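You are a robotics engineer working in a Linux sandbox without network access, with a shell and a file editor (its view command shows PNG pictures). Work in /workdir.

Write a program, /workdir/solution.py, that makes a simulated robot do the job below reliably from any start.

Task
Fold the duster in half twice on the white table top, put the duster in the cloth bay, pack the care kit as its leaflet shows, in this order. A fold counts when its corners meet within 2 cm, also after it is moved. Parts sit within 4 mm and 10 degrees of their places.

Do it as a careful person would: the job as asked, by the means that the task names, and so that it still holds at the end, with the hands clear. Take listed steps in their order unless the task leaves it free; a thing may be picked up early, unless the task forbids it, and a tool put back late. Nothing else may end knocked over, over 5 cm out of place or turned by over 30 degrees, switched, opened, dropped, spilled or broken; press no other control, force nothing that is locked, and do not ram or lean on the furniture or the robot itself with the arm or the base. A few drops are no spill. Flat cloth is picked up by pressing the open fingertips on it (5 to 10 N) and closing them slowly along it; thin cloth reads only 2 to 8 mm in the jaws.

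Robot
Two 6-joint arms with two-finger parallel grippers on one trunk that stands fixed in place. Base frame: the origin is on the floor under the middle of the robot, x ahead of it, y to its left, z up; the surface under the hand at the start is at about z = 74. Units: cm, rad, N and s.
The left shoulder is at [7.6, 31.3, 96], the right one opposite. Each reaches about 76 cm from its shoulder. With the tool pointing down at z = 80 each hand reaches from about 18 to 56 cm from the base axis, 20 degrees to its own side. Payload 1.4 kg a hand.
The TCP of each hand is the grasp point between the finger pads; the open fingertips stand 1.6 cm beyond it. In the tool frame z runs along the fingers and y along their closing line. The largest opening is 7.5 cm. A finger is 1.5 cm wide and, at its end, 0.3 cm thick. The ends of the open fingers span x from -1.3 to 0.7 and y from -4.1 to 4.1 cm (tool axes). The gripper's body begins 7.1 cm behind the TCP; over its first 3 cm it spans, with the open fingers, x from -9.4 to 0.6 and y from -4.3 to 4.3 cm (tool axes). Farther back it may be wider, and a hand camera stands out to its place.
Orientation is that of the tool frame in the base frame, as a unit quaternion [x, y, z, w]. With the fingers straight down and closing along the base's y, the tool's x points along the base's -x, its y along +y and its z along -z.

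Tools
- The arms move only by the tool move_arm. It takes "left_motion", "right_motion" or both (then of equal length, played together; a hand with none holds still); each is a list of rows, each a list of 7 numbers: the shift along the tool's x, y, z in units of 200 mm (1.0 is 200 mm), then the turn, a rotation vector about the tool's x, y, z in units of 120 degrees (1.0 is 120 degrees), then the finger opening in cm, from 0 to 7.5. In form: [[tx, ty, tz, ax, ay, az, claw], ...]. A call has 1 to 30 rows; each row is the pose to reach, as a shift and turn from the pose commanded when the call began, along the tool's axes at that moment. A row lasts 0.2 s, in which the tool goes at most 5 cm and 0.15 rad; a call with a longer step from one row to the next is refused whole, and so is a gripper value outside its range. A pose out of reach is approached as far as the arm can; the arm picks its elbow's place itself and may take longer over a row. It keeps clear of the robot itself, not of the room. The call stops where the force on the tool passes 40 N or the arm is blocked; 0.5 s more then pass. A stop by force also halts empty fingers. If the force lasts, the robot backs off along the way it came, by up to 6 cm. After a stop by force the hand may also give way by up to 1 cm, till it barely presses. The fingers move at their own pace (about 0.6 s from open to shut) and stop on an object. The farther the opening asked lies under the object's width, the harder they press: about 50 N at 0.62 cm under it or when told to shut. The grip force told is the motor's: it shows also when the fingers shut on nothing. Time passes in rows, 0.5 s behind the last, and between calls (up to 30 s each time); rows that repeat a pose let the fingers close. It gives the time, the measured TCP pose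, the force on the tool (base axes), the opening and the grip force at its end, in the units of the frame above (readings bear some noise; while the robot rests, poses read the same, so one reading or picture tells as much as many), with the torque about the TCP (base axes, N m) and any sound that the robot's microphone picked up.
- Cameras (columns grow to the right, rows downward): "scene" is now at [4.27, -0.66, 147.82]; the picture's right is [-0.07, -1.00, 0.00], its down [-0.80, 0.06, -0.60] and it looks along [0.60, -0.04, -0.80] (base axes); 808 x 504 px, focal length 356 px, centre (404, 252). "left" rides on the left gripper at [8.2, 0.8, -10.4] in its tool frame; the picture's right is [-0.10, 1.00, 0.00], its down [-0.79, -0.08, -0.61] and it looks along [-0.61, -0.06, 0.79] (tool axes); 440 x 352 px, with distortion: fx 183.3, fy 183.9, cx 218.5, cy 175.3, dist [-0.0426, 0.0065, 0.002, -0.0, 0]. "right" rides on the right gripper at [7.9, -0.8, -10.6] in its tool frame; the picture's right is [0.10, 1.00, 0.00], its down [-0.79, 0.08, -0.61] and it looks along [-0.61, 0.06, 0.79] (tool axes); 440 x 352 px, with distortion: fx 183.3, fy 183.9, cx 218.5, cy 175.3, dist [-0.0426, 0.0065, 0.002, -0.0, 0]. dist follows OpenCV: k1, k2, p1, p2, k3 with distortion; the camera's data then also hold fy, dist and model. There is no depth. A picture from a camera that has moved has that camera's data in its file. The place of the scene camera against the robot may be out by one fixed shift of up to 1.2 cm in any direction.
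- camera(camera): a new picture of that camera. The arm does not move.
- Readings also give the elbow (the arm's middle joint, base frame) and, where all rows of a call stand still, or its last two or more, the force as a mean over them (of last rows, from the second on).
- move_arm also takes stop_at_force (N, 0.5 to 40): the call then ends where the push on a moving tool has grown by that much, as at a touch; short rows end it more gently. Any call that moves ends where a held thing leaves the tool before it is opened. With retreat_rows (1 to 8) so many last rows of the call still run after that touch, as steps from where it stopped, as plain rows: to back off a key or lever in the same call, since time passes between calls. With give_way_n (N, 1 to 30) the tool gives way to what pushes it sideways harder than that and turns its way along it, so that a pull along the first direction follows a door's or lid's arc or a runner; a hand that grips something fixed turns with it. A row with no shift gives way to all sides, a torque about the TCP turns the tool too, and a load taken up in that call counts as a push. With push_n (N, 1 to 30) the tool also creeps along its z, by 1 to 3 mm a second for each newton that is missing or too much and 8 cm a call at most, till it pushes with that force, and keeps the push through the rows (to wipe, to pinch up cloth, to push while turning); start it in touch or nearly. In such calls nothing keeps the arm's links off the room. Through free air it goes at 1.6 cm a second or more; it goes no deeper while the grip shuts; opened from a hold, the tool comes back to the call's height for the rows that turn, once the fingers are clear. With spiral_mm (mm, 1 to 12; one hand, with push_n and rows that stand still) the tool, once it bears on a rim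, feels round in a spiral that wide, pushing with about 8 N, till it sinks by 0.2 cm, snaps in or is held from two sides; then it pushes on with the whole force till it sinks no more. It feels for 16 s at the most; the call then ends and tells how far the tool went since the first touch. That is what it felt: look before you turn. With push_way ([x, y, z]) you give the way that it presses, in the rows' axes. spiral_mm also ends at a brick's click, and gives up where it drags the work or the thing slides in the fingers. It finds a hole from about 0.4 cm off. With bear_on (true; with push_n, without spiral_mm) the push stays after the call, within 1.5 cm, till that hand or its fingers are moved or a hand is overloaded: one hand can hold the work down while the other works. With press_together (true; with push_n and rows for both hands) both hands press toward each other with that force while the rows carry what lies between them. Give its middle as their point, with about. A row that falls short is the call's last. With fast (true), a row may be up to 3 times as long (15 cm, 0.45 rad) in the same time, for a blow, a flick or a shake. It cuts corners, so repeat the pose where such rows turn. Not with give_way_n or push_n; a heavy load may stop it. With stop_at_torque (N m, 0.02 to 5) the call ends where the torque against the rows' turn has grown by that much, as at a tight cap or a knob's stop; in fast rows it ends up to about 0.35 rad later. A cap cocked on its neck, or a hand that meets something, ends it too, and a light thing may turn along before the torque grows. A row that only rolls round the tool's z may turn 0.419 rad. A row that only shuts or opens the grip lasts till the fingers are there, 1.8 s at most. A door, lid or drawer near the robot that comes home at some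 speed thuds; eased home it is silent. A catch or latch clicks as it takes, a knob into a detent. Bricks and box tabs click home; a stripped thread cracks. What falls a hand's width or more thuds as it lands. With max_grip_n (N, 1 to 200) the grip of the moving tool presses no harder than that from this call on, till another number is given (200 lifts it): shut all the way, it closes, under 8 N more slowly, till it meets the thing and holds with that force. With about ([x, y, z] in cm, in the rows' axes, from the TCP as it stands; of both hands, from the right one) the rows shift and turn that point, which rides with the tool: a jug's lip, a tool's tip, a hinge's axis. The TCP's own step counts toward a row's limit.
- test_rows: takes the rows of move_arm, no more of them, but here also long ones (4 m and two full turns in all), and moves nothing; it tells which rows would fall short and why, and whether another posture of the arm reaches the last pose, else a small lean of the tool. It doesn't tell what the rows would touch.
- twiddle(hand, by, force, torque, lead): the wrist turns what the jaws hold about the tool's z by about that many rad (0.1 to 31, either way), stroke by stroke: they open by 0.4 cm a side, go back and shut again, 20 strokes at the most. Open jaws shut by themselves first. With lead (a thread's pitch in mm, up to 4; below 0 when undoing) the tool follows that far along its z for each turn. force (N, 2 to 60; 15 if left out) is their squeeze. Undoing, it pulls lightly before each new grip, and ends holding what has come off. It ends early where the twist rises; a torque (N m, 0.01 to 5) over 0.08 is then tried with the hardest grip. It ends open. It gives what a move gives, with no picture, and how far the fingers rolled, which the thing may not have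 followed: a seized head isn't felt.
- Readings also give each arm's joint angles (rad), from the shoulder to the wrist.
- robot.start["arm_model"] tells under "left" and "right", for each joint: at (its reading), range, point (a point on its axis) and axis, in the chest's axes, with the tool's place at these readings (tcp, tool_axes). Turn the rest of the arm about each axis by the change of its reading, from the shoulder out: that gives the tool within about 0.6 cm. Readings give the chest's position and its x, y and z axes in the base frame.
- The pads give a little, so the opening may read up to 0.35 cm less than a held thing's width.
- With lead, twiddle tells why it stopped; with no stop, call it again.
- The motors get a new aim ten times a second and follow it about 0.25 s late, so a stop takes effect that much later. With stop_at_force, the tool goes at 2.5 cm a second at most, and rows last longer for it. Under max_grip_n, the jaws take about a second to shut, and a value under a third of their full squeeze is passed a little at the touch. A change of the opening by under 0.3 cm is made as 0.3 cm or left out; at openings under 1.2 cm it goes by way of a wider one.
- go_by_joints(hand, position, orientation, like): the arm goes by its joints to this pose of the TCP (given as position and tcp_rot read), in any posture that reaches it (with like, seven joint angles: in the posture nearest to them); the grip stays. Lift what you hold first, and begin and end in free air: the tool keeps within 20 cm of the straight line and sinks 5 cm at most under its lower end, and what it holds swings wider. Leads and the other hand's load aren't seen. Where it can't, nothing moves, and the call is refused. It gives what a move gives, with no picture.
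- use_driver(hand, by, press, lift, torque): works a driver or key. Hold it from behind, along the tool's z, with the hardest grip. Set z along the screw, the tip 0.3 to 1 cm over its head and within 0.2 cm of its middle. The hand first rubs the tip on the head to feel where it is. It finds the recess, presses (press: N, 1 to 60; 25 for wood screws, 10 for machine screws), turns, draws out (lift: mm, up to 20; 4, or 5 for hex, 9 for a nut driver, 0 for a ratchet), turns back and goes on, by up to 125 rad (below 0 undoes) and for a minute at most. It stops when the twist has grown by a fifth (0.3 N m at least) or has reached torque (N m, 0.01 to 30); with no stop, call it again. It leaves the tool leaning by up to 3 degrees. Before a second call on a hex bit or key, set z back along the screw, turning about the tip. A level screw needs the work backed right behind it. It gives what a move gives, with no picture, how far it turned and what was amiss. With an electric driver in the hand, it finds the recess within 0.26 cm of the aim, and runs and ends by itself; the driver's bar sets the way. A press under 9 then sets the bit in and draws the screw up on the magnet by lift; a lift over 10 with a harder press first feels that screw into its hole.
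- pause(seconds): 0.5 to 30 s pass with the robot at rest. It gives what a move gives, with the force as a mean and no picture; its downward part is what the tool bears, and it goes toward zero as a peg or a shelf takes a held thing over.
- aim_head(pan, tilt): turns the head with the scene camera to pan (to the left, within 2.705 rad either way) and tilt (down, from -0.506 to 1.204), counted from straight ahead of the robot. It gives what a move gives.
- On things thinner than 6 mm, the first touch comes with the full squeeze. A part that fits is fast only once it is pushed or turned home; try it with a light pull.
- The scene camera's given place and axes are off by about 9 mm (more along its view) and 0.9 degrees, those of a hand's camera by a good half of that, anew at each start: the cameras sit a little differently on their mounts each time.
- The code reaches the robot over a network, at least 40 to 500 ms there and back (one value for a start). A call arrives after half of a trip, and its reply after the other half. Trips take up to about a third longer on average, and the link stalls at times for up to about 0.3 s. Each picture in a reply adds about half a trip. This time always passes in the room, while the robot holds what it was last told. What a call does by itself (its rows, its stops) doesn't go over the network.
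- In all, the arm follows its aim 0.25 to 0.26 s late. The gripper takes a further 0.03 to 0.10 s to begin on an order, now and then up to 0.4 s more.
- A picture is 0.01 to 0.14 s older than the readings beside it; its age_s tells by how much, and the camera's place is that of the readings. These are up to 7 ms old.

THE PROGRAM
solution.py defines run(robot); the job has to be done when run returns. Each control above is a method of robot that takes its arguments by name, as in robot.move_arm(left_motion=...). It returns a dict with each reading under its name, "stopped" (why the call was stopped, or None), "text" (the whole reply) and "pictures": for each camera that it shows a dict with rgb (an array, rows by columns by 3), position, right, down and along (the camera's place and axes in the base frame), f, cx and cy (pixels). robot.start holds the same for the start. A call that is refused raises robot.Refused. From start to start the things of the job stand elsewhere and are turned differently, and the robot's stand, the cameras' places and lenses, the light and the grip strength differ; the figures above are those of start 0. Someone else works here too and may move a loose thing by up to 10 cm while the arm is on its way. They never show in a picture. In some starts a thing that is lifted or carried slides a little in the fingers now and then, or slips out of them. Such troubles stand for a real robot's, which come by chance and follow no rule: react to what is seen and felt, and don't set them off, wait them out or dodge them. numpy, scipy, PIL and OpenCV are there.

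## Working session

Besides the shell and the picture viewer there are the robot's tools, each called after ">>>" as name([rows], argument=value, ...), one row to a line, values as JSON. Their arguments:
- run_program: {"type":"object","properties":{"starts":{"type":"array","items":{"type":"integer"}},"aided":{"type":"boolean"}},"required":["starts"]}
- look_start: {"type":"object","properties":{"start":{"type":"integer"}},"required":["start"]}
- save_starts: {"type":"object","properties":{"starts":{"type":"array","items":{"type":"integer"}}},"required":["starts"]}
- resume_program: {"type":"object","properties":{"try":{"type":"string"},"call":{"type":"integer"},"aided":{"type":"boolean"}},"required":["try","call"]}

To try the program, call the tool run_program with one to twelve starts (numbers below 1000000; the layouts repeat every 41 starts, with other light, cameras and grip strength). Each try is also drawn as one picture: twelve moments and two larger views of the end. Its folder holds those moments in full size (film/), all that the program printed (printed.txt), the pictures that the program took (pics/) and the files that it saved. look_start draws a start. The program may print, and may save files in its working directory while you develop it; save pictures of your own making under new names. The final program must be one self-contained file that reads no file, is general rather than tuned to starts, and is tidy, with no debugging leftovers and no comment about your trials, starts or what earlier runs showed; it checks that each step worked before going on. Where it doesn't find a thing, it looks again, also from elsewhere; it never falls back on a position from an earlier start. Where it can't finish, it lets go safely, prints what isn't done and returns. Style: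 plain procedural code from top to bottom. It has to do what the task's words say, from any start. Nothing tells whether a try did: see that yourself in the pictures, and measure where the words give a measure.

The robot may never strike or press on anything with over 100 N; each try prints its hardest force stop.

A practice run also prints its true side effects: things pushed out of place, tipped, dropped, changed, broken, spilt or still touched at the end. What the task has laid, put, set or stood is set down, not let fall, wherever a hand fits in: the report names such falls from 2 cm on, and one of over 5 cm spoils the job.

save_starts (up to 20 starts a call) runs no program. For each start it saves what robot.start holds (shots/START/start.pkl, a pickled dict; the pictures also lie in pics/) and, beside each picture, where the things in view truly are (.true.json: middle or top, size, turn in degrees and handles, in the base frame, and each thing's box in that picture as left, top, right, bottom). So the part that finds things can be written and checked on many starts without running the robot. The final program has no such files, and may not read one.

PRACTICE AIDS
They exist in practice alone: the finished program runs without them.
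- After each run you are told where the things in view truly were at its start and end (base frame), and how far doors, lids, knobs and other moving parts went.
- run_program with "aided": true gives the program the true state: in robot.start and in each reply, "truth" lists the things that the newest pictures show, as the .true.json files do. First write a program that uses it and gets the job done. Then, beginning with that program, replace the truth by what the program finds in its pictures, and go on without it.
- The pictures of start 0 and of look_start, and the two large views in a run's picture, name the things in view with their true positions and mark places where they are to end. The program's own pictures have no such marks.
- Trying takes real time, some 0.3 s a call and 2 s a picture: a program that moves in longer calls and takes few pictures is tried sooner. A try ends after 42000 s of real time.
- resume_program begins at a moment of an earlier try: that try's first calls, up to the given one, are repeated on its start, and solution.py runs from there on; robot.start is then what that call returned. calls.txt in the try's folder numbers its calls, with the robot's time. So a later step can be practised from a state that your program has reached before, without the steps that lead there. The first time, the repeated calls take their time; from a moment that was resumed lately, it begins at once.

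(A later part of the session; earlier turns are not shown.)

```bash
cd /workdir/dev; cat e_cloth.py | sed -n 1,520p
```

```text
# ---------------------------------------------------------------- seeing the duster

CLOTH = 28.8
CLOTH_Z = TABLE_Z + 0.15
SPACING = 0.25


def cloth_mask(view, pale=False):
    """Which pixels show the orange duster. Seen at a flat angle it is pale; against the caddy's card it must not be."""
    view = leaving_out(view, [placed(PARTS[name]["edges"][0], pose) for name, pose in S["parts"].items()])
    caddy = np.vstack([placed(CADDY["edges"][0] * [1, 1, up], S["caddy"]) for up in (0, 1)])
    off_caddy = leaving_out(view, [caddy])["free"] > 0
    red, yellow, _ = np.moveaxis(cv2.GaussianBlur(view["tones"], (0, 0), 0.6), -1, 0)
    core = (red > 0.26) & (red < 0.72) & (yellow > np.where(off_caddy, 0.3 if pale else 0.52, 0.6))
    core = cv2.dilate(cv2.morphologyEx(np.uint8(core), cv2.MORPH_OPEN, np.ones((2, 2))), np.ones((5, 5)))
    return core * (red + yellow > np.where(off_caddy, 0.45 if pale else 0.55, 0.9)) * view["free"]


def cloth_outline(view):
    """The duster's outline on the table, anticlockwise in even steps; or None."""
    x, y = (middle + np.arange(-half, half, 0.125) for middle, half in zip(S["table"], TABLE_HALF + 2))
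    places = np.stack(np.broadcast_arrays(x, y[:, None], CLOTH_Z), -1)
    covered = sample(np.float32(cloth_mask(view)), project(view, places), 0)
    contours = cv2.findContours(np.uint8(cv2.GaussianBlur(covered, (0, 0), 1.0) > 0.45), cv2.RETR_EXTERNAL,
                                cv2.CHAIN_APPROX_NONE)[0]
    largest = max(contours, key=cv2.contourArea, default=None)
    if largest is None or cv2.contourArea(largest) < 12 * 64:
        return None
    points = places[largest[:, 0, 1], largest[:, 0, 0], :2]
    points = points if cv2.contourArea(largest, oriented=True) > 0 else points[::-1]
    points = sum(np.roll(points, shift, 0) for shift in (-1, 0, 1)) / 3
    way = np.append(0, np.cumsum(np.linalg.norm(np.diff(points, axis=0), axis=1)))
    return np.stack([np.interp(np.arange(0, way[-1], SPACING), way, column) for column in points.T], 1)


def area_of(outline):
    return cv2.contourArea(np.float32(outline))


def see_cloth(tag=""):
    """The duster's outline from the head; if it does not show there, from the hands that are free."""
    view = look("scene")
    outline = cloth_outline(view)
    top(tag, view, outline)  # DEV
    for hand in SIDE:
        if outline is None and not any(map(has_cloth, SIDE)):
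            views = overviews(at(S["zone"] + [8, 20 * SIDE[hand]], TABLE_Z), hand)
            outlines = [cloth_outline(view) for view in views]
            outline = max((one for one in outlines if one is not None), key=area_of, default=None)
    if outline is None:
        raise Failed("the duster is not to be found")
    return outline


def line_of(points):
    """The line through these points: a point on it, its direction, and their mean distance from it."""
    _, sizes, axes = np.linalg.svd(points - points.mean(0), full_matrices=False)
    return points.mean(0), axes[0] * np.sign(axes[0] @ (points[-1] - points[0])), sizes[1] / math.sqrt(len(points))


def leg_of(outline, corner, way, first, last):
    """The outline between two distances from a corner, anticlockwise (way 1) or clockwise."""
    return outline[(corner["index"] + int(way) * np.arange(round(first / SPACING), round(last / SPACING))) % len(outline)]


def corner_at(outline, index, first, last):
    """The corner at this point of the outline, judged by its legs between two distances from there: its tip, the way
    into the cloth, and a flaw below 1 if it is square. Legs that begin farther off pass over a dog-ear."""
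    corner = {"index": index, "tip": outline[index], "legs": last}
    (a, along_a, rough_a), (b, along_b, rough_b) = (line_of(leg_of(outline, corner, way, first, last)) for way in (1, -1))
    angle = wrap(angle_of(along_b) - angle_of(along_a))
    corner["inward"] = heading(angle_of(along_a) + angle % (2 * math.pi) / 2)
    if not 0.6 < angle < 2.5:
        return dict(corner, flaw=9.0)
    crossing = a + along_a * np.linalg.solve(np.column_stack([along_a, -along_b]), b - a)[0]
    blunt = max(0.0, norm(crossing - corner["tip"]) - first + 0.55)
    flaw = norm([(angle - math.pi / 2) / 0.5, max(rough_a, rough_b) / 0.25, blunt / 0.9, 0.6 * (first > 1)])
    tip = corner["tip"] + (crossing - corner["tip"]) * (flaw < 1) * (1.0 if first > 1 else 0.5)
    return dict(corner, tip=tip, flaw=flaw, ear=math.sqrt(2) * np.linalg.norm(outline - tip, axis=1).min())


def corners_of(outline):
    """The corners at all points where the outline sticks out."""
    ahead, behind = np.roll(outline, -8, 0) - outline, outline - np.roll(outline, 8, 0)
    bend = np.arctan2(behind[:, 0] * ahead[:, 1] - behind[:, 1] * ahead[:, 0], (ahead * behind).sum(1))
    sharpest = np.max([np.roll(bend, shift) for shift in range(-7, 8)], 0)
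    legs = [(0.75, 4.75), (2.75, 7.0)] + [(5.5, 11.0)] * (openness(outline) > 0.76)
    return [min((corner_at(outline, i, *leg) for leg in legs), key=lambda corner: corner["flaw"])
            for i in np.nonzero((bend == sharpest) & (bend > 0.6))[0]]


def corner_in(view, corner, reach, z=CLOTH_Z):
    """Fits a right angle to the duster in a close picture, within reach of this corner. Gives it, or None."""
    legs = corner.get("legs", 4.75)
    steps = np.arange(-reach - legs - 1.5, reach + legs + 1.5, 0.1)
    pixels = project(view, np.stack(np.broadcast_arrays(corner["tip"][0] + steps, corner["tip"][1] + steps[:, None], z), -1))
    free = sample(view["free"], pixels, 0)
    inside = cv2.GaussianBlur((2 * sample(np.float32(cloth_mask(view, True)), pixels, 0) - 1) * free, (0, 0), 2.0)
    shifts, best = grid((-reach, -reach), (reach, reach), 0.1), (0.55, None)
    lengths, depths = np.repeat(np.linspace(0.18, 0.95, 13) * legs, 6), np.tile(np.linspace(-0.75, 0.75, 6), 13)
    for turn in np.linspace(-8, 8, 13) / legs ** 2:
        a, b = (heading(angle_of(corner["inward"]) + turn + side * math.pi / 4) for side in (1, -1))
        probes = np.vstack([np.outer(lengths, a) + np.outer(depths, b), np.outer(lengths, b) + np.outer(depths, a)])
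        scores = (sample(inside, (shifts[:, None] + probes - steps[0]) / 0.1) * np.tile(np.sign(depths), 2)).mean(1)
        scores -= 0.02 * np.linalg.norm(shifts, axis=1) + 0.05 * abs(turn)
        if scores.max() > best[0]:
            shift = shifts[scores.argmax()]
            blunt = sample(inside, (shift + np.array([[1.1, 1.1], [1.7, 0.5], [0.5, 1.7]]) @ [a, b] - steps[0]) / 0.1).mean() < 0
            best = (scores.max(), dict(corner, tip=corner["tip"] + shift, inward=unit(a + b), blunt=blunt, fit=scores.max()))
    found = best[1] or corner  # DEV
    keep(view, view["name"] + "_corner", [at(found["tip"] + 3 * k * heading(angle_of(found["inward"]) + s * math.pi / 4), z) for k in (0, 1) for s in (1, -1)])  # DEV
    print("corner", view["name"], "%.2f" % best[0], corner["tip"], found["tip"] - corner["tip"], "%.2f" % wrap(angle_of(found["inward"]) - angle_of(corner["inward"])), near_corner(found["tip"]), "BLUNT" * int(found.get("blunt", 0)))  # DEV
    return best[1]


def rectangle_of(outline):
    """The rectangle round an outline: its middle, its long side's heading (ahead or to the right), length and width."""
    middle, sizes, angle = cv2.minAreaRect(np.float32(outline))
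    angle = wrap(math.radians(angle + 90 * (sizes[1] > sizes[0])) + math.pi / 4, math.pi) - math.pi / 4
    return np.array(middle), angle, max(sizes), min(sizes)


def openness(outline):
    return area_of(outline) / CLOTH ** 2


# ---------------------------------------------------------------- holding the duster

# A scoop has one fingertip on the table this far outside an edge, and the other on the cloth this far inside it.
OUTSIDE, DEEP = 1.2, 4.0
# The hands scoop an edge this far in from its corners, and pinch a corner this far from its tip.
INSET, OFF_TIP = 1.5, 2.7
# Held by a hem, the duster hangs this long.
HANGS = 25.8
# One layer reads less than this between the fingers when it is pinched from above, and when it is scooped.
TOP_LAYER, ONE_LAYER = 0.225, 0.26
# Laying an end down, the fingers trail by this angle and stop this far short of its place.
TRAIL, HELD = 0.65, 2.3
# The hands keep an edge taut by drawing this much apart.
TAUT = 0.6


class LostHold(Exception):
    """The duster is not in the fingers as it should be."""


def has_cloth(hand):
    return S["grip"][hand] < 0.5 and gap(hand) > max(0.07, S["grip"][hand] + 0.03)


def tip_of(hand):
    return placed(TIP, S["pose"][hand])


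def between_hands():
    return (tip_of("left") - tip_of("right"))[:2]


def holding(hand, spot, height, R, towards=None):
    """The pose with the fingertips at this height over spot, leaning outwards as far as the reach needs."""
    tip = at(spot, S["felt table"][hand] + height)
    axis = at(left_of(heading(bearing(hand, spot)) if towards is None else towards), 0)
    for lean in np.arange(0, 1.2, 0.025):
        leant = rot(-lean * axis) @ R
        if margin(hand, tip - leant @ TIP, leant, slice(1, 4)) > 0.1:
            break
    return tip - leant @ TIP, leant


def pitch_for(span):
    """How far two hands that face each other lean apart, with their fingertips this far from each other."""
    return max(0.22, 1.12 - 0.045 * span)


def facing(end, ahead, span, stations):
    """The ways of both hands, facing each other across a line that runs ahead to end, through stations: how far
    short of that end, how high, and how much the fingers trail."""
    along = left_of(ahead)
    return {hand: [holding(hand, end + side * span / 2 * along - short * ahead, height,
                           rot(at(along * sum(trail), 0)) @ tool(angle_of(-side * along), pitch_for(span)), ahead)
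                   for short, height, *trail in stations] for hand, side in SIDE.items()}


def abreast(stations, span):
    """The same over the zone, through stations (how far from its near end, how high)."""
    return facing(S["zone"], heading(0), span, [(-x, height) for x, height in stations])


def in_caddy_frame(spots):
    return (spots - S["caddy"][0][:2]) @ S["caddy"][1][:2, :2]


def level_at(spot):
    """How high over the table the duster rests at this spot."""
    x, y = in_caddy_frame(spot)
    if abs(x) > CADDY_HALF[0] or abs(y) > CADDY_HALF[1]:
        return 0.0
    return FLOOR_Z if x > BAY_X - BAY_HALF else FOAM_Z


def cloth_obstacles():
    """What a hand has to keep off when it reaches for the duster, which may lie on the caddy or in its bay."""
    things = obstacles(("duster", "caddy", "bay"))
    pieces = [(-11, 0, 6.35, 11, FOAM_Z - 0.6)] + [(BAY_X + 10.8 * x, 10.8 * y, 0.5 + 10.5 * abs(y), 0.5 + 10.5 * abs(x), RIM_Z)
                                                   for x, y in ((1, 0), (-1, 0), (0, 1), (0, -1))]
    for k, (x, y, half_x, half_y, height) in enumerate(pieces):
        things[k] = (chain(S["caddy"], (np.array([x, y, 0]), np.eye(3))), np.array([half_x, half_y, height]), False)
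    return things


def pinching(hand, spot, yaws, pitch):
    """The first pose with both fingertips on spot, closing across one of yaws and clear of everything; or None."""
    things = cloth_obstacles()
    for yaw in yaws:
        for lean in sorted(pitch + np.arange(-0.7, 0.6, 0.1), key=lambda lean: abs(lean - pitch - 0.01)):
            R = tool(yaw, lean)
            pose = (at(spot, TABLE_Z + level_at(spot) + 0.7 * abs(math.sin(lean))) - R @ TIP, R)
            if -0.55 < lean < 0.75 and min(margin(hand, *raised(pose, up)) for up in (0, 5)) > 0.08 and \
                    clearance(placed(hand_points(5.5), raised(pose, 0.3)), things) > 0.6 and has_room(hand, pose):
                return pose
    return None


def hold_at(hand, spot, yaws, pitch, opening=DEEP + OUTSIDE, corner=None, still=(0, 0)):
    """A plan for a pinch, or None if the hand cannot get there. The hand's camera will aim it by the corner. The
    finger on the side that still points to keeps its place while they close."""
    pose = pinching(hand, spot, yaws, pitch)
    return pose and {"pose": pose, "spot": spot, "yaws": np.array(yaws), "pitch": pitch, "opening": opening,
                     "corner": corner, "still": np.array(still)}


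def corner_hold(hand, corner, way, pitch, inset, depth, outside=OUTSIDE):
    """The plan for pinching the edge that leaves a corner anticlockwise (way 1) or clockwise: inset along that edge,
    with one fingertip at this depth inside it and the other one outside."""
    along, inward = (heading(angle_of(corner["inward"]) + side * way * math.pi / 4) for side in (-1, 1))
    return hold_at(hand, corner["tip"] + along * inset + inward * (depth - outside) / 2,
                   angle_of(along) + np.array([0, 0.25, -0.25]), pitch, depth + outside, corner, inward * (outside > 0))


def fit_together(holds):
    """Whether both hands can take their holds, and the poses a little higher, without meeting each other."""
    if not all(holds.values()):
        return False
    poses = {hand: holds[hand]["pose"] for hand in SIDE}
    clouds = [placed(hand_points(5.5), pose) for pose in poses.values()]
    nearer = 0.5 * unit(poses["right"][0] - poses["left"][0]) - [0, 1.2, 0]
    places = {hand: [poses[hand][0] + nearer * side * inward + UP * up
                     for inward, up in ((-6, 14), (1, 14), (1, 9), (1, 5), (1, 0.5))] for hand, side in SIDE.items()}
    ways = {hand: [(p, reachable_pose(hand, p, wrist_angles(hand, *poses[hand]))) for p in places[hand]] for hand in SIDE}
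    return cKDTree(clouds[0]).query(clouds[1])[0].min() > 2.5 and accepted(ways)


def approach(goals):
    """Takes the empty hands over everything to these poses; one after the other if they meet on the way."""
    ways = {hand: way_over(hand, goal) for hand, goal in goals.items()}
    if not travel({hand: way[:1] * (max(map(len, ways.values())) - len(way)) + way for hand, way in ways.items()}):
        withdraw([hand for hand in SIDE if not has_cloth(hand)])
        if not all(go_over(hand, goal) for hand, goal in sorted(goals.items(), key=lambda pair: -pair[1][0][0])):
            raise LostHold


def press(frames, force, **options):
    """Runs the rows with the fingertips pressed on what lies under them."""
    down = np.mean([R.T @ -UP for _, R, _ in frames[0].values()], 0)
    return play(frames, push_n=force, push_way=[float(v) for v in unit(down)], **options)


def give_of(hand, pose):
    """How far a pressed arm gives: outwards, and along its fingers."""
    return 0.018 * (pose[0] - BASE[hand])[:2] + 1.3 * pose[1][:2, 2]


def bear_evenly(poses, force):
    """Presses the open fingertips down at these poses and rolls the hands till both tips bear alike."""
    shifts = {hand: -give_of(hand, pose) for hand, pose in poses.items()}
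    turns = {hand: at(0.025 * left_of(heading(bearing(hand, p))), 0) for hand, (p, R) in poses.items()}
    gains, levers = {hand: 0.02 for hand in poses}, {hand: 0.0 for hand in poses}
    for rows in (7, 3, 3, 3, 3, 3):
        press([{hand: (S["aim"][hand][0] + at(shifts[hand] * share, -0.04 * (k + 1)),
                       rot(turns[hand] * share) @ S["aim"][hand][1], S["grip"][hand]) for hand in poses}
               for k, share in enumerate(np.linspace(0, 1, rows) if rows > 3 else np.ones(rows))], force)
        bearing_well = []
        for hand, pose in poses.items():
            axis = unit(np.cross(pose[1][:, 1], UP))
            twist, load = axis @ S["last"][hand + "_wrist_torque"], S["last"][hand + "_ft_force"][2]
            lever = np.clip(100 * twist / max(load, 3.0) / (S["grip"][hand] / 2), -1, 1)
            gains[hand] *= 0.55 if lever * levers[hand] < -0.1 else 1.0
            shifts[hand], turns[hand] = 0.5 * (placed(TIP, pose) - tip_of(hand))[:2], gains[hand] * lever * axis
            levers[hand] = lever
            bearing_well.append(abs(lever) < 0.45 and load > 0.7 * force)
            print("   bear", hand, "%.2f" % lever, load, -2 * shifts[hand])  # DEV
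        if all(bearing_well):
            break
    for hand, pose in poses.items():
        S["felt table"][hand] = TABLE_Z + np.clip((tip_of(hand) - placed(TIP, pose))[2] - 0.1, -0.7, 0.7)


def pinch(holds, force, lead):
    """Pinches up the cloth as planned and lifts it a little. A fingertip sticks on the table, so the soft arms can be
    told to go inwards by lead beforehand, and to lean that way."""
    poses, openings = ({hand: hold[key] for hand, hold in holds.items()} for key in ("pose", "opening"))
    if not play(rows_through([{hand: (*raised(pose, up), openings[hand]) for hand, pose in poses.items()}
                              for up in (3.0, 1.2, 0.8)], 3.0)):
        raise LostHold
    behind = {hand: np.clip(S["aim"][hand][0] - S["pose"][hand][0], -0.8, 0.8) for hand in poses}
    play([{hand: (p + behind[hand] * [1, 1, 0.5] + UP * 0.5, R, openings[hand]) for hand, (p, R) in poses.items()}] * 2)
    bear_evenly(poses, force)
    down = {hand: tip_of(hand) - placed(TIP, pose) for hand, pose in poses.items()}  # DEV
    for _ in range(3):
        openings = {hand: min(openings[hand], gap(hand)) * (gap(hand) > 0.5) for hand in poses}
        shares = [0, 0] * (lead > 0) + [*np.linspace(0, 1, round(max(openings.values()) / 0.4) + 1), 1]
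        if press([{hand: (S["aim"][hand][0] + at(holds[hand]["still"] * (lead + share * opening / 2), -0.04 * (k + 1)),
                          rot(at(0.01 * lead * left_of(holds[hand]["still"]), 0)) @ S["aim"][hand][1],
                          float(opening * (1 - share))) for hand, opening in openings.items()}
                  for k, share in enumerate(shares)], force):
            break
        lead = 0.0
    S["grip"].update({hand: 0.0 for hand in poses})
    got = {hand: tip_of(hand) - placed(TIP, pose) for hand, pose in poses.items()}  # DEV
    play(rows_through([{hand: (*raised(S["aim"][hand], 4.0), 0.0) for hand in poses}] * 2, 2.0))
    resync(*poses)
    if max(map(gap, poses)) > 0.5:
        set_grip(poses, [0.0] * 4)
    picture(list(poses)[0])  # DEV
    for hand in poses: print("   pinch", hand, placed(TIP, poses[hand])[:2], "open %.1f" % holds[hand]["opening"], "down", down[hand], "got", got[hand], "gap", gap(hand), near_corner3(tip_of(hand)))  # DEV


def aimed(hand, hold, layers, reach=2.5):
    """The same plan after a look with the hand's camera; None if the duster is no longer there, or its corner is
    not found where several layers are to be taken."""
    view, corner, spot = look(hand), hold["corner"], hold["spot"]
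    z = CLOTH_Z + 0.1 * (layers - 1) + level_at(spot)
    seen = corner and corner_in(view, corner, reach, z)
    if seen is None:
        pixels = project(view, np.column_stack([grid(spot - 3.5, spot + 3.5, 0.5), np.full(225, z)]))
        covered = sample(np.float32(cloth_mask(view, True)), pixels, 0).sum()
        return hold if covered >= 0.15 * sample(view["free"], pixels, 0).sum() and layers == 1 else None
    turn = wrap(angle_of(seen["inward"]) - angle_of(corner["inward"]))
    R = rot([0, 0, turn])[:2, :2]
    return hold_at(hand, seen["tip"] + R @ (spot - corner["tip"]), hold["yaws"] + turn, hold["pitch"], hold["opening"],
                   seen, R @ hold["still"]) or (hold if layers == 1 else None)


def hovering(hold):
    """The pose over a hold from which the hand's camera also sees its corner."""
    p, R = hold["pose"]
    to_corner = hold["corner"]["tip"] - hold["spot"] if hold["corner"] else np.zeros(2)
    return p + at(unit(to_corner) * max(0.3 * norm(to_corner), norm(to_corner) - 2.5), 5.0), R


def next_try(hold, layers, too_thick):
    """The plan after a pinch that got nothing: it reaches farther in; or that got too much: it moves along the edge."""
    if too_thick:
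        return dict(hold, opening=hold["opening"] - 0.5, spot=hold["spot"] + 2 * heading(hold["yaws"][0]))
    more, steady = (0.8, 0.5) if layers == 1 else (0.1 * layers, 1.0)
    return dict(hold, opening=min(OPEN, hold["opening"] + more), spot=hold["spot"] + more / 2 * hold["still"],
                still=steady * hold["still"])


def take_up(holds, force=6, layers=1):
    """The hands go to their holds and pinch up the duster, trying again where they get nothing, or more than the top
    layer that they were meant to take. Gives the holds taken."""
    S["grip"].update({hand: hold["opening"] for hand, hold in holds.items()})
    approach({hand: hovering(hold) for hand, hold in holds.items()})
    hands = list(holds)
    for tries in range(3 + 2 * (layers > 1)):
        holds = dict(holds, **{hand: aimed(hand, holds[hand], layers) for hand in hands})
        if not all(holds.values()):
            break
        pinch({hand: holds[hand] for hand in hands}, force, 1.6 * (layers == 2))
        too_thick = [hand for hand in hands if tries < 2 and holds[hand]["corner"] and not holds[hand]["still"].any()
                     and gap(hand) > TOP_LAYER]
        if too_thick:
            print("   too thick", too_thick)  # DEV
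            travel({hand: [raised(S["aim"][hand], -1.8)] for hand in too_thick}, 1.0)
            let_go(*too_thick, wide=4.0)
        hands = [hand for hand in holds if not has_cloth(hand) or gap(hand) < 0.12 * (layers > 1)]
        if not hands:
            return holds
        holds.update({hand: next_try(holds[hand], layers, hand in too_thick) for hand in hands})
        play([{hand: (*hovering(holds[hand]), holds[hand]["opening"]) for hand in hands}] * 3)
    raise LostHold


def carry_cloth(ways, step=3.0):
    """Takes the hands that hold the duster along their ways. After a stop they go on if they still hold it."""
    frames = rows_through(frames_along(ways, step))
    for _ in range(4):
        if play(frames) or not all(map(has_cloth, ways)):
            break
        nearest = np.argmin([sum(norm(frame[hand][0] - S["pose"][hand][0]) for hand in ways) for frame in frames])
        frames = frames[min(nearest + 2, len(frames) - 1):]
    if not all(has_cloth(hand) and norm(way[-1][0] - S["pose"][hand][0]) < 8 for hand, way in ways.items()):
        raise LostHold


def let_go(*hands, wide=3.0):
    """Opens the fingers close over the table and lifts them off the cloth."""
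    play([{hand: (*raised(S["aim"][hand], 0.05 * k), wide * min(k, 5) / 5) for hand in hands} for k in range(1, 7)])
    travel({hand: [raised(S["aim"][hand], 7.0)] for hand in hands}, step=2.5)


def withdraw(hands=tuple(SIDE)):
    """Takes the hands up and apart, then out of the head's view."""
    ways = {}
    for hand in hands:
        p, R = S["aim"][hand]
        if abs(p[1]) < 40:
            away = p + [max(0.0, 28 - p[0]), 8 * SIDE[hand], 7 * (p[2] < 92)]
            ways[hand] = [(away, wrist_pose(hand, away, wrist_angles(hand, p, R)))]
    if ways:
        travel(ways)
    park(*hands)


def trailing_way(hand):
    """A way that lifts the duster off the table and draws it across the zone, so that its farthest corner trails."""
    side, here = SIDE[hand], tip_of(hand)[:2]
    first, last = S["zone"] + [7, -16 * side], S["zone"] + [12, 18 * side]
    way = [(here, 8 + 2 * level_at(here)), (0.6 * here + 0.4 * (S["zone"] + [12, 0]), 28), (first + [2, 6 * side], 39), (first, 39),
           (0.9 * first + 0.1 * last, 34), (0.1 * first + 0.9 * last, 4), (last, 2)]
    return [holding(hand, spot, height, tool(-0.7 * side, 0.3)) for spot, height in way]


def lay_aside():
    """After a mishap: lays down in the zone what a hand still holds, and takes the hands away."""
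    resync(*SIDE)
    holders = [hand for hand in SIDE if has_cloth(hand)]
    high = any(tip_of(hand)[2] > TABLE_Z + 8 for hand in holders)
    if len(holders) == 2 and high:
        travel(abreast([(2, 20), (20, 2)], max(11.0, norm(between_hands()) - 1)))
    empty = [hand for hand in SIDE if hand not in holders]
    S["grip"].update({hand: 3.0 for hand in empty})
    withdraw(empty)
    if len(holders) == 1 and high:
        travel({holders[0]: trailing_way(holders[0])})
    if holders:
        travel({hand: [raised(S["aim"][hand], min(0.0, TABLE_Z + level_at(tip_of(hand)[:2]) + 2 - tip_of(hand)[2]))]
                for hand in holders})
        let_go(*holders)
    withdraw()


# ---------------------------------------------------------------- spreading the duster

def hanging_stations(x):
    """Stations that lift the duster from where the hands hold it till it hangs free at x."""
    here = (tip_of("left") + tip_of("right"))[0] / 2 - S["zone"][0]
    return [(0.85 * here + 0.15 * x, 13), (0.4 * here + 0.6 * x, 25), (x, HANGS + 4)]


def lay_out(span, length=None):
    """Lifts the duster by both hands and lays it down going away from the robot, so that its lower end trails.
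    If it is not known how long it hangs, the hands first draw it taut."""
    first, last = (max(21.0 - S["zone"][0], -7), (1.5, 1.6)) if length else (-4.0, (3, 2.2))
    carry_cloth(abreast(hanging_stations(first), span))
    while span - norm(between_hands()) < 1.2 and span < 40 and not length:
        span += 2.5
        carry_cloth(abreast([(first, HANGS + 4)], span))
    if not length:
        span = norm(between_hands())
        length = HANGS - 6 * (span > 31)
    print("taut at", round(norm(between_hands()), 1), gap("left"), gap("right"))  # DEV
    # The lower end first only grazes the table, so that it trails and does not tuck under.
    graze = [(first, length + 0.8)] * 4 + [(5, length - 0.9), (9, length - 3)]
    carry_cloth(abreast(graze + [(length + last[0], last[1])], span), 2.0)
    S["trailing"] = S["zone"]


def edge_hold(hand, corner, way, pitch, top_only):
    """The plan for taking an edge at its corner, or beside a dog-ear. With both fingertips on the cloth it takes only
    the top layer."""
    inset = corner["ear"] + 1 if corner.get("ear", 0) > 2.4 else INSET
    return corner_hold(hand, corner, way, pitch, *((inset + 0.6, 5.7, -0.5) if top_only else (inset, DEEP)))


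def by_edge(outline, corners):
    """Hangs the duster by the corners of an edge that faces the robot. If it lay open, it is then folded in half;
    else it is laid out again."""
    top_only, pitch = openness(outline) < 0.6, pitch_for(norm(corners["left"]["tip"] - corners["right"]["tip"]) - 2 * INSET)
    holds = {hand: edge_hold(hand, corner, SIDE[hand], pitch, top_only) for hand, corner in corners.items()}
    if not fit_together(holds):
        return False
    top("edge", pts=[hold["spot"] for hold in holds.values()], outline=outline); print("EDGE", top_only)  # DEV
    if openness(outline) > 0.72: mark("edge%d" % _N[0])  # DEV
    seen = [hold["corner"] for hold in take_up(holds).values()]
    length, span = norm(seen[0]["tip"] - seen[1]["tip"]), norm(between_hands())
    whole = openness(outline) > 0.72 and length > CLOTH - 0.6 and span > 25 and not any(corner.get("blunt", True) for corner in seen)
    print("   edge %.2f span %.2f" % (length, span), whole, gap("left"), gap("right"))  # DEV
    if not (whole and max(map(gap, SIDE)) < ONE_LAYER and first_fold(span + TAUT)):
        lay_out(span, HANGS - top_only)
        smooth_far_hem()
    return True


def smooth_far_hem():
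    """Lets go of the hem by which the duster was laid out, and pats its corners flat."""
    held = (tip_of("left") + tip_of("right"))[:2] / 2
    slip_off(heading(0), min(5.0, S["table"][0] + 9 - held[0]))
    far = {hand: corner_in(look(hand), corner, 2.0) for hand, corner in end_corners(held + [HELD, 0], heading(0), CLOTH).items()}
    print("SMOOTH", tr())  # DEV
    if any(far.values()):
        pat({hand: corner for hand, corner in far.items() if corner})


def turn_out(near, far, holds, mirrored):
    """The near hand takes a corner, the other one the edge beside it. They hang the duster and lay it out sideways,
    so that the corner's other edge comes to face the robot."""
    take_up(holds)
    side, span = SIDE[near], np.clip(norm(between_hands()), 17.0, 19.5)
    across, out = heading(-0.44 * side), heading(1.13 * side)
    inner = np.array([max(32.5, S["zone"][0] + 3), max(-10.0, S["table"][1] - 7) if near == "left" else 10.0])
    start, way = (inner - out * 2, out) if mirrored else (inner + out * (HANGS + 3), -out)

    def ways(stations):
        return {near: [holding(near, spot, height, tool(angle_of(across), 0.3)) for spot, height in stations],
                far: [holding(far, spot + span * across, max(height, 3.5), tool(bearing(far, spot + span * across)))
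                      for spot, height in stations]}
```

>>> resume_program(try="205_start70", call=347, aided=true)

```text
start 70: the program ran to its end; ended at 666 s after 78 calls; force stops 0; side effects: none; picture: runs/206_start70/film.png
truly, at the start (base frame, cm): duster middle [44.6, 5.1, 76.0], its own corners [[39.4, 4.4, 74.1], [42.4, -6.0, 74.1], [38.4, 2.6, 78.0], [48.4, 17.6, 74.1]], 21% lying open; cloth bay top [44.5, -29.5, 74.4], turned -90.0 degrees; worktop oil bottle middle [39.5, 31.3, 79.6], turned 155.0 degrees; green beeswax tin middle [51.8, 22.6, 76.3], turned 132.0 degrees; touch up pot middle [43.8, 52.3, 76.9], turned 64.0 degrees; cork block middle [52.3, 42.6, 77.7], turned -66.0 degrees; brown filler stick middle [21.3, 33.2, 77.0], turned -162.0 degrees; white filler stick middle [36.5, 38.0, 77.0], turned 56.0 degrees; black filler stick middle [27.0, 10.7, 77.0], turned -75.0 degrees; yellow filler stick middle [53.6, 52.4, 77.0], turned 89.0 degrees; care kit caddy middle [38.1, -29.5, 75.7], turned -90.0 degrees
truly, at the end (base frame, cm): duster middle [52.1, -3.6, 74.5], its own corners [[40.8, -18.3, 75.4], [37.8, 8.5, 74.9], [66.6, 10.0, 74.3], [59.5, -11.3, 75.8]], 78% lying open; white table top top [51.0, 3.0, 74.0], turned -90.0 degrees; cloth bay top [45.5, -29.5, 74.4], turned -90.0 degrees; worktop oil bottle middle [31.9, 46.9, 79.6], turned -172.0 degrees; green beeswax tin middle [45.4, 34.7, 76.3], turned 154.0 degrees; touch up pot middle [43.8, 52.3, 76.9], turned 64.0 degrees; cork block middle [52.3, 42.6, 77.7], turned -66.0 degrees; brown filler stick middle [21.3, 33.2, 77.0], turned -162.0 degrees; white filler stick middle [36.5, 38.0, 77.0], turned 56.0 degrees; black filler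 stick middle [42.5, 43.6, 77.0], turned 21.0 degrees; yellow filler stick middle [53.6, 52.4, 77.0], turned 89.0 degrees; care kit caddy middle [39.2, -29.5, 75.7], turned -90.0 degrees; folded shorts middle [36.0, 83.8, 76.4], turned -89.0 degrees; folded shorts middle [35.4, 82.9, 74.8], turned -91.0 degrees
```

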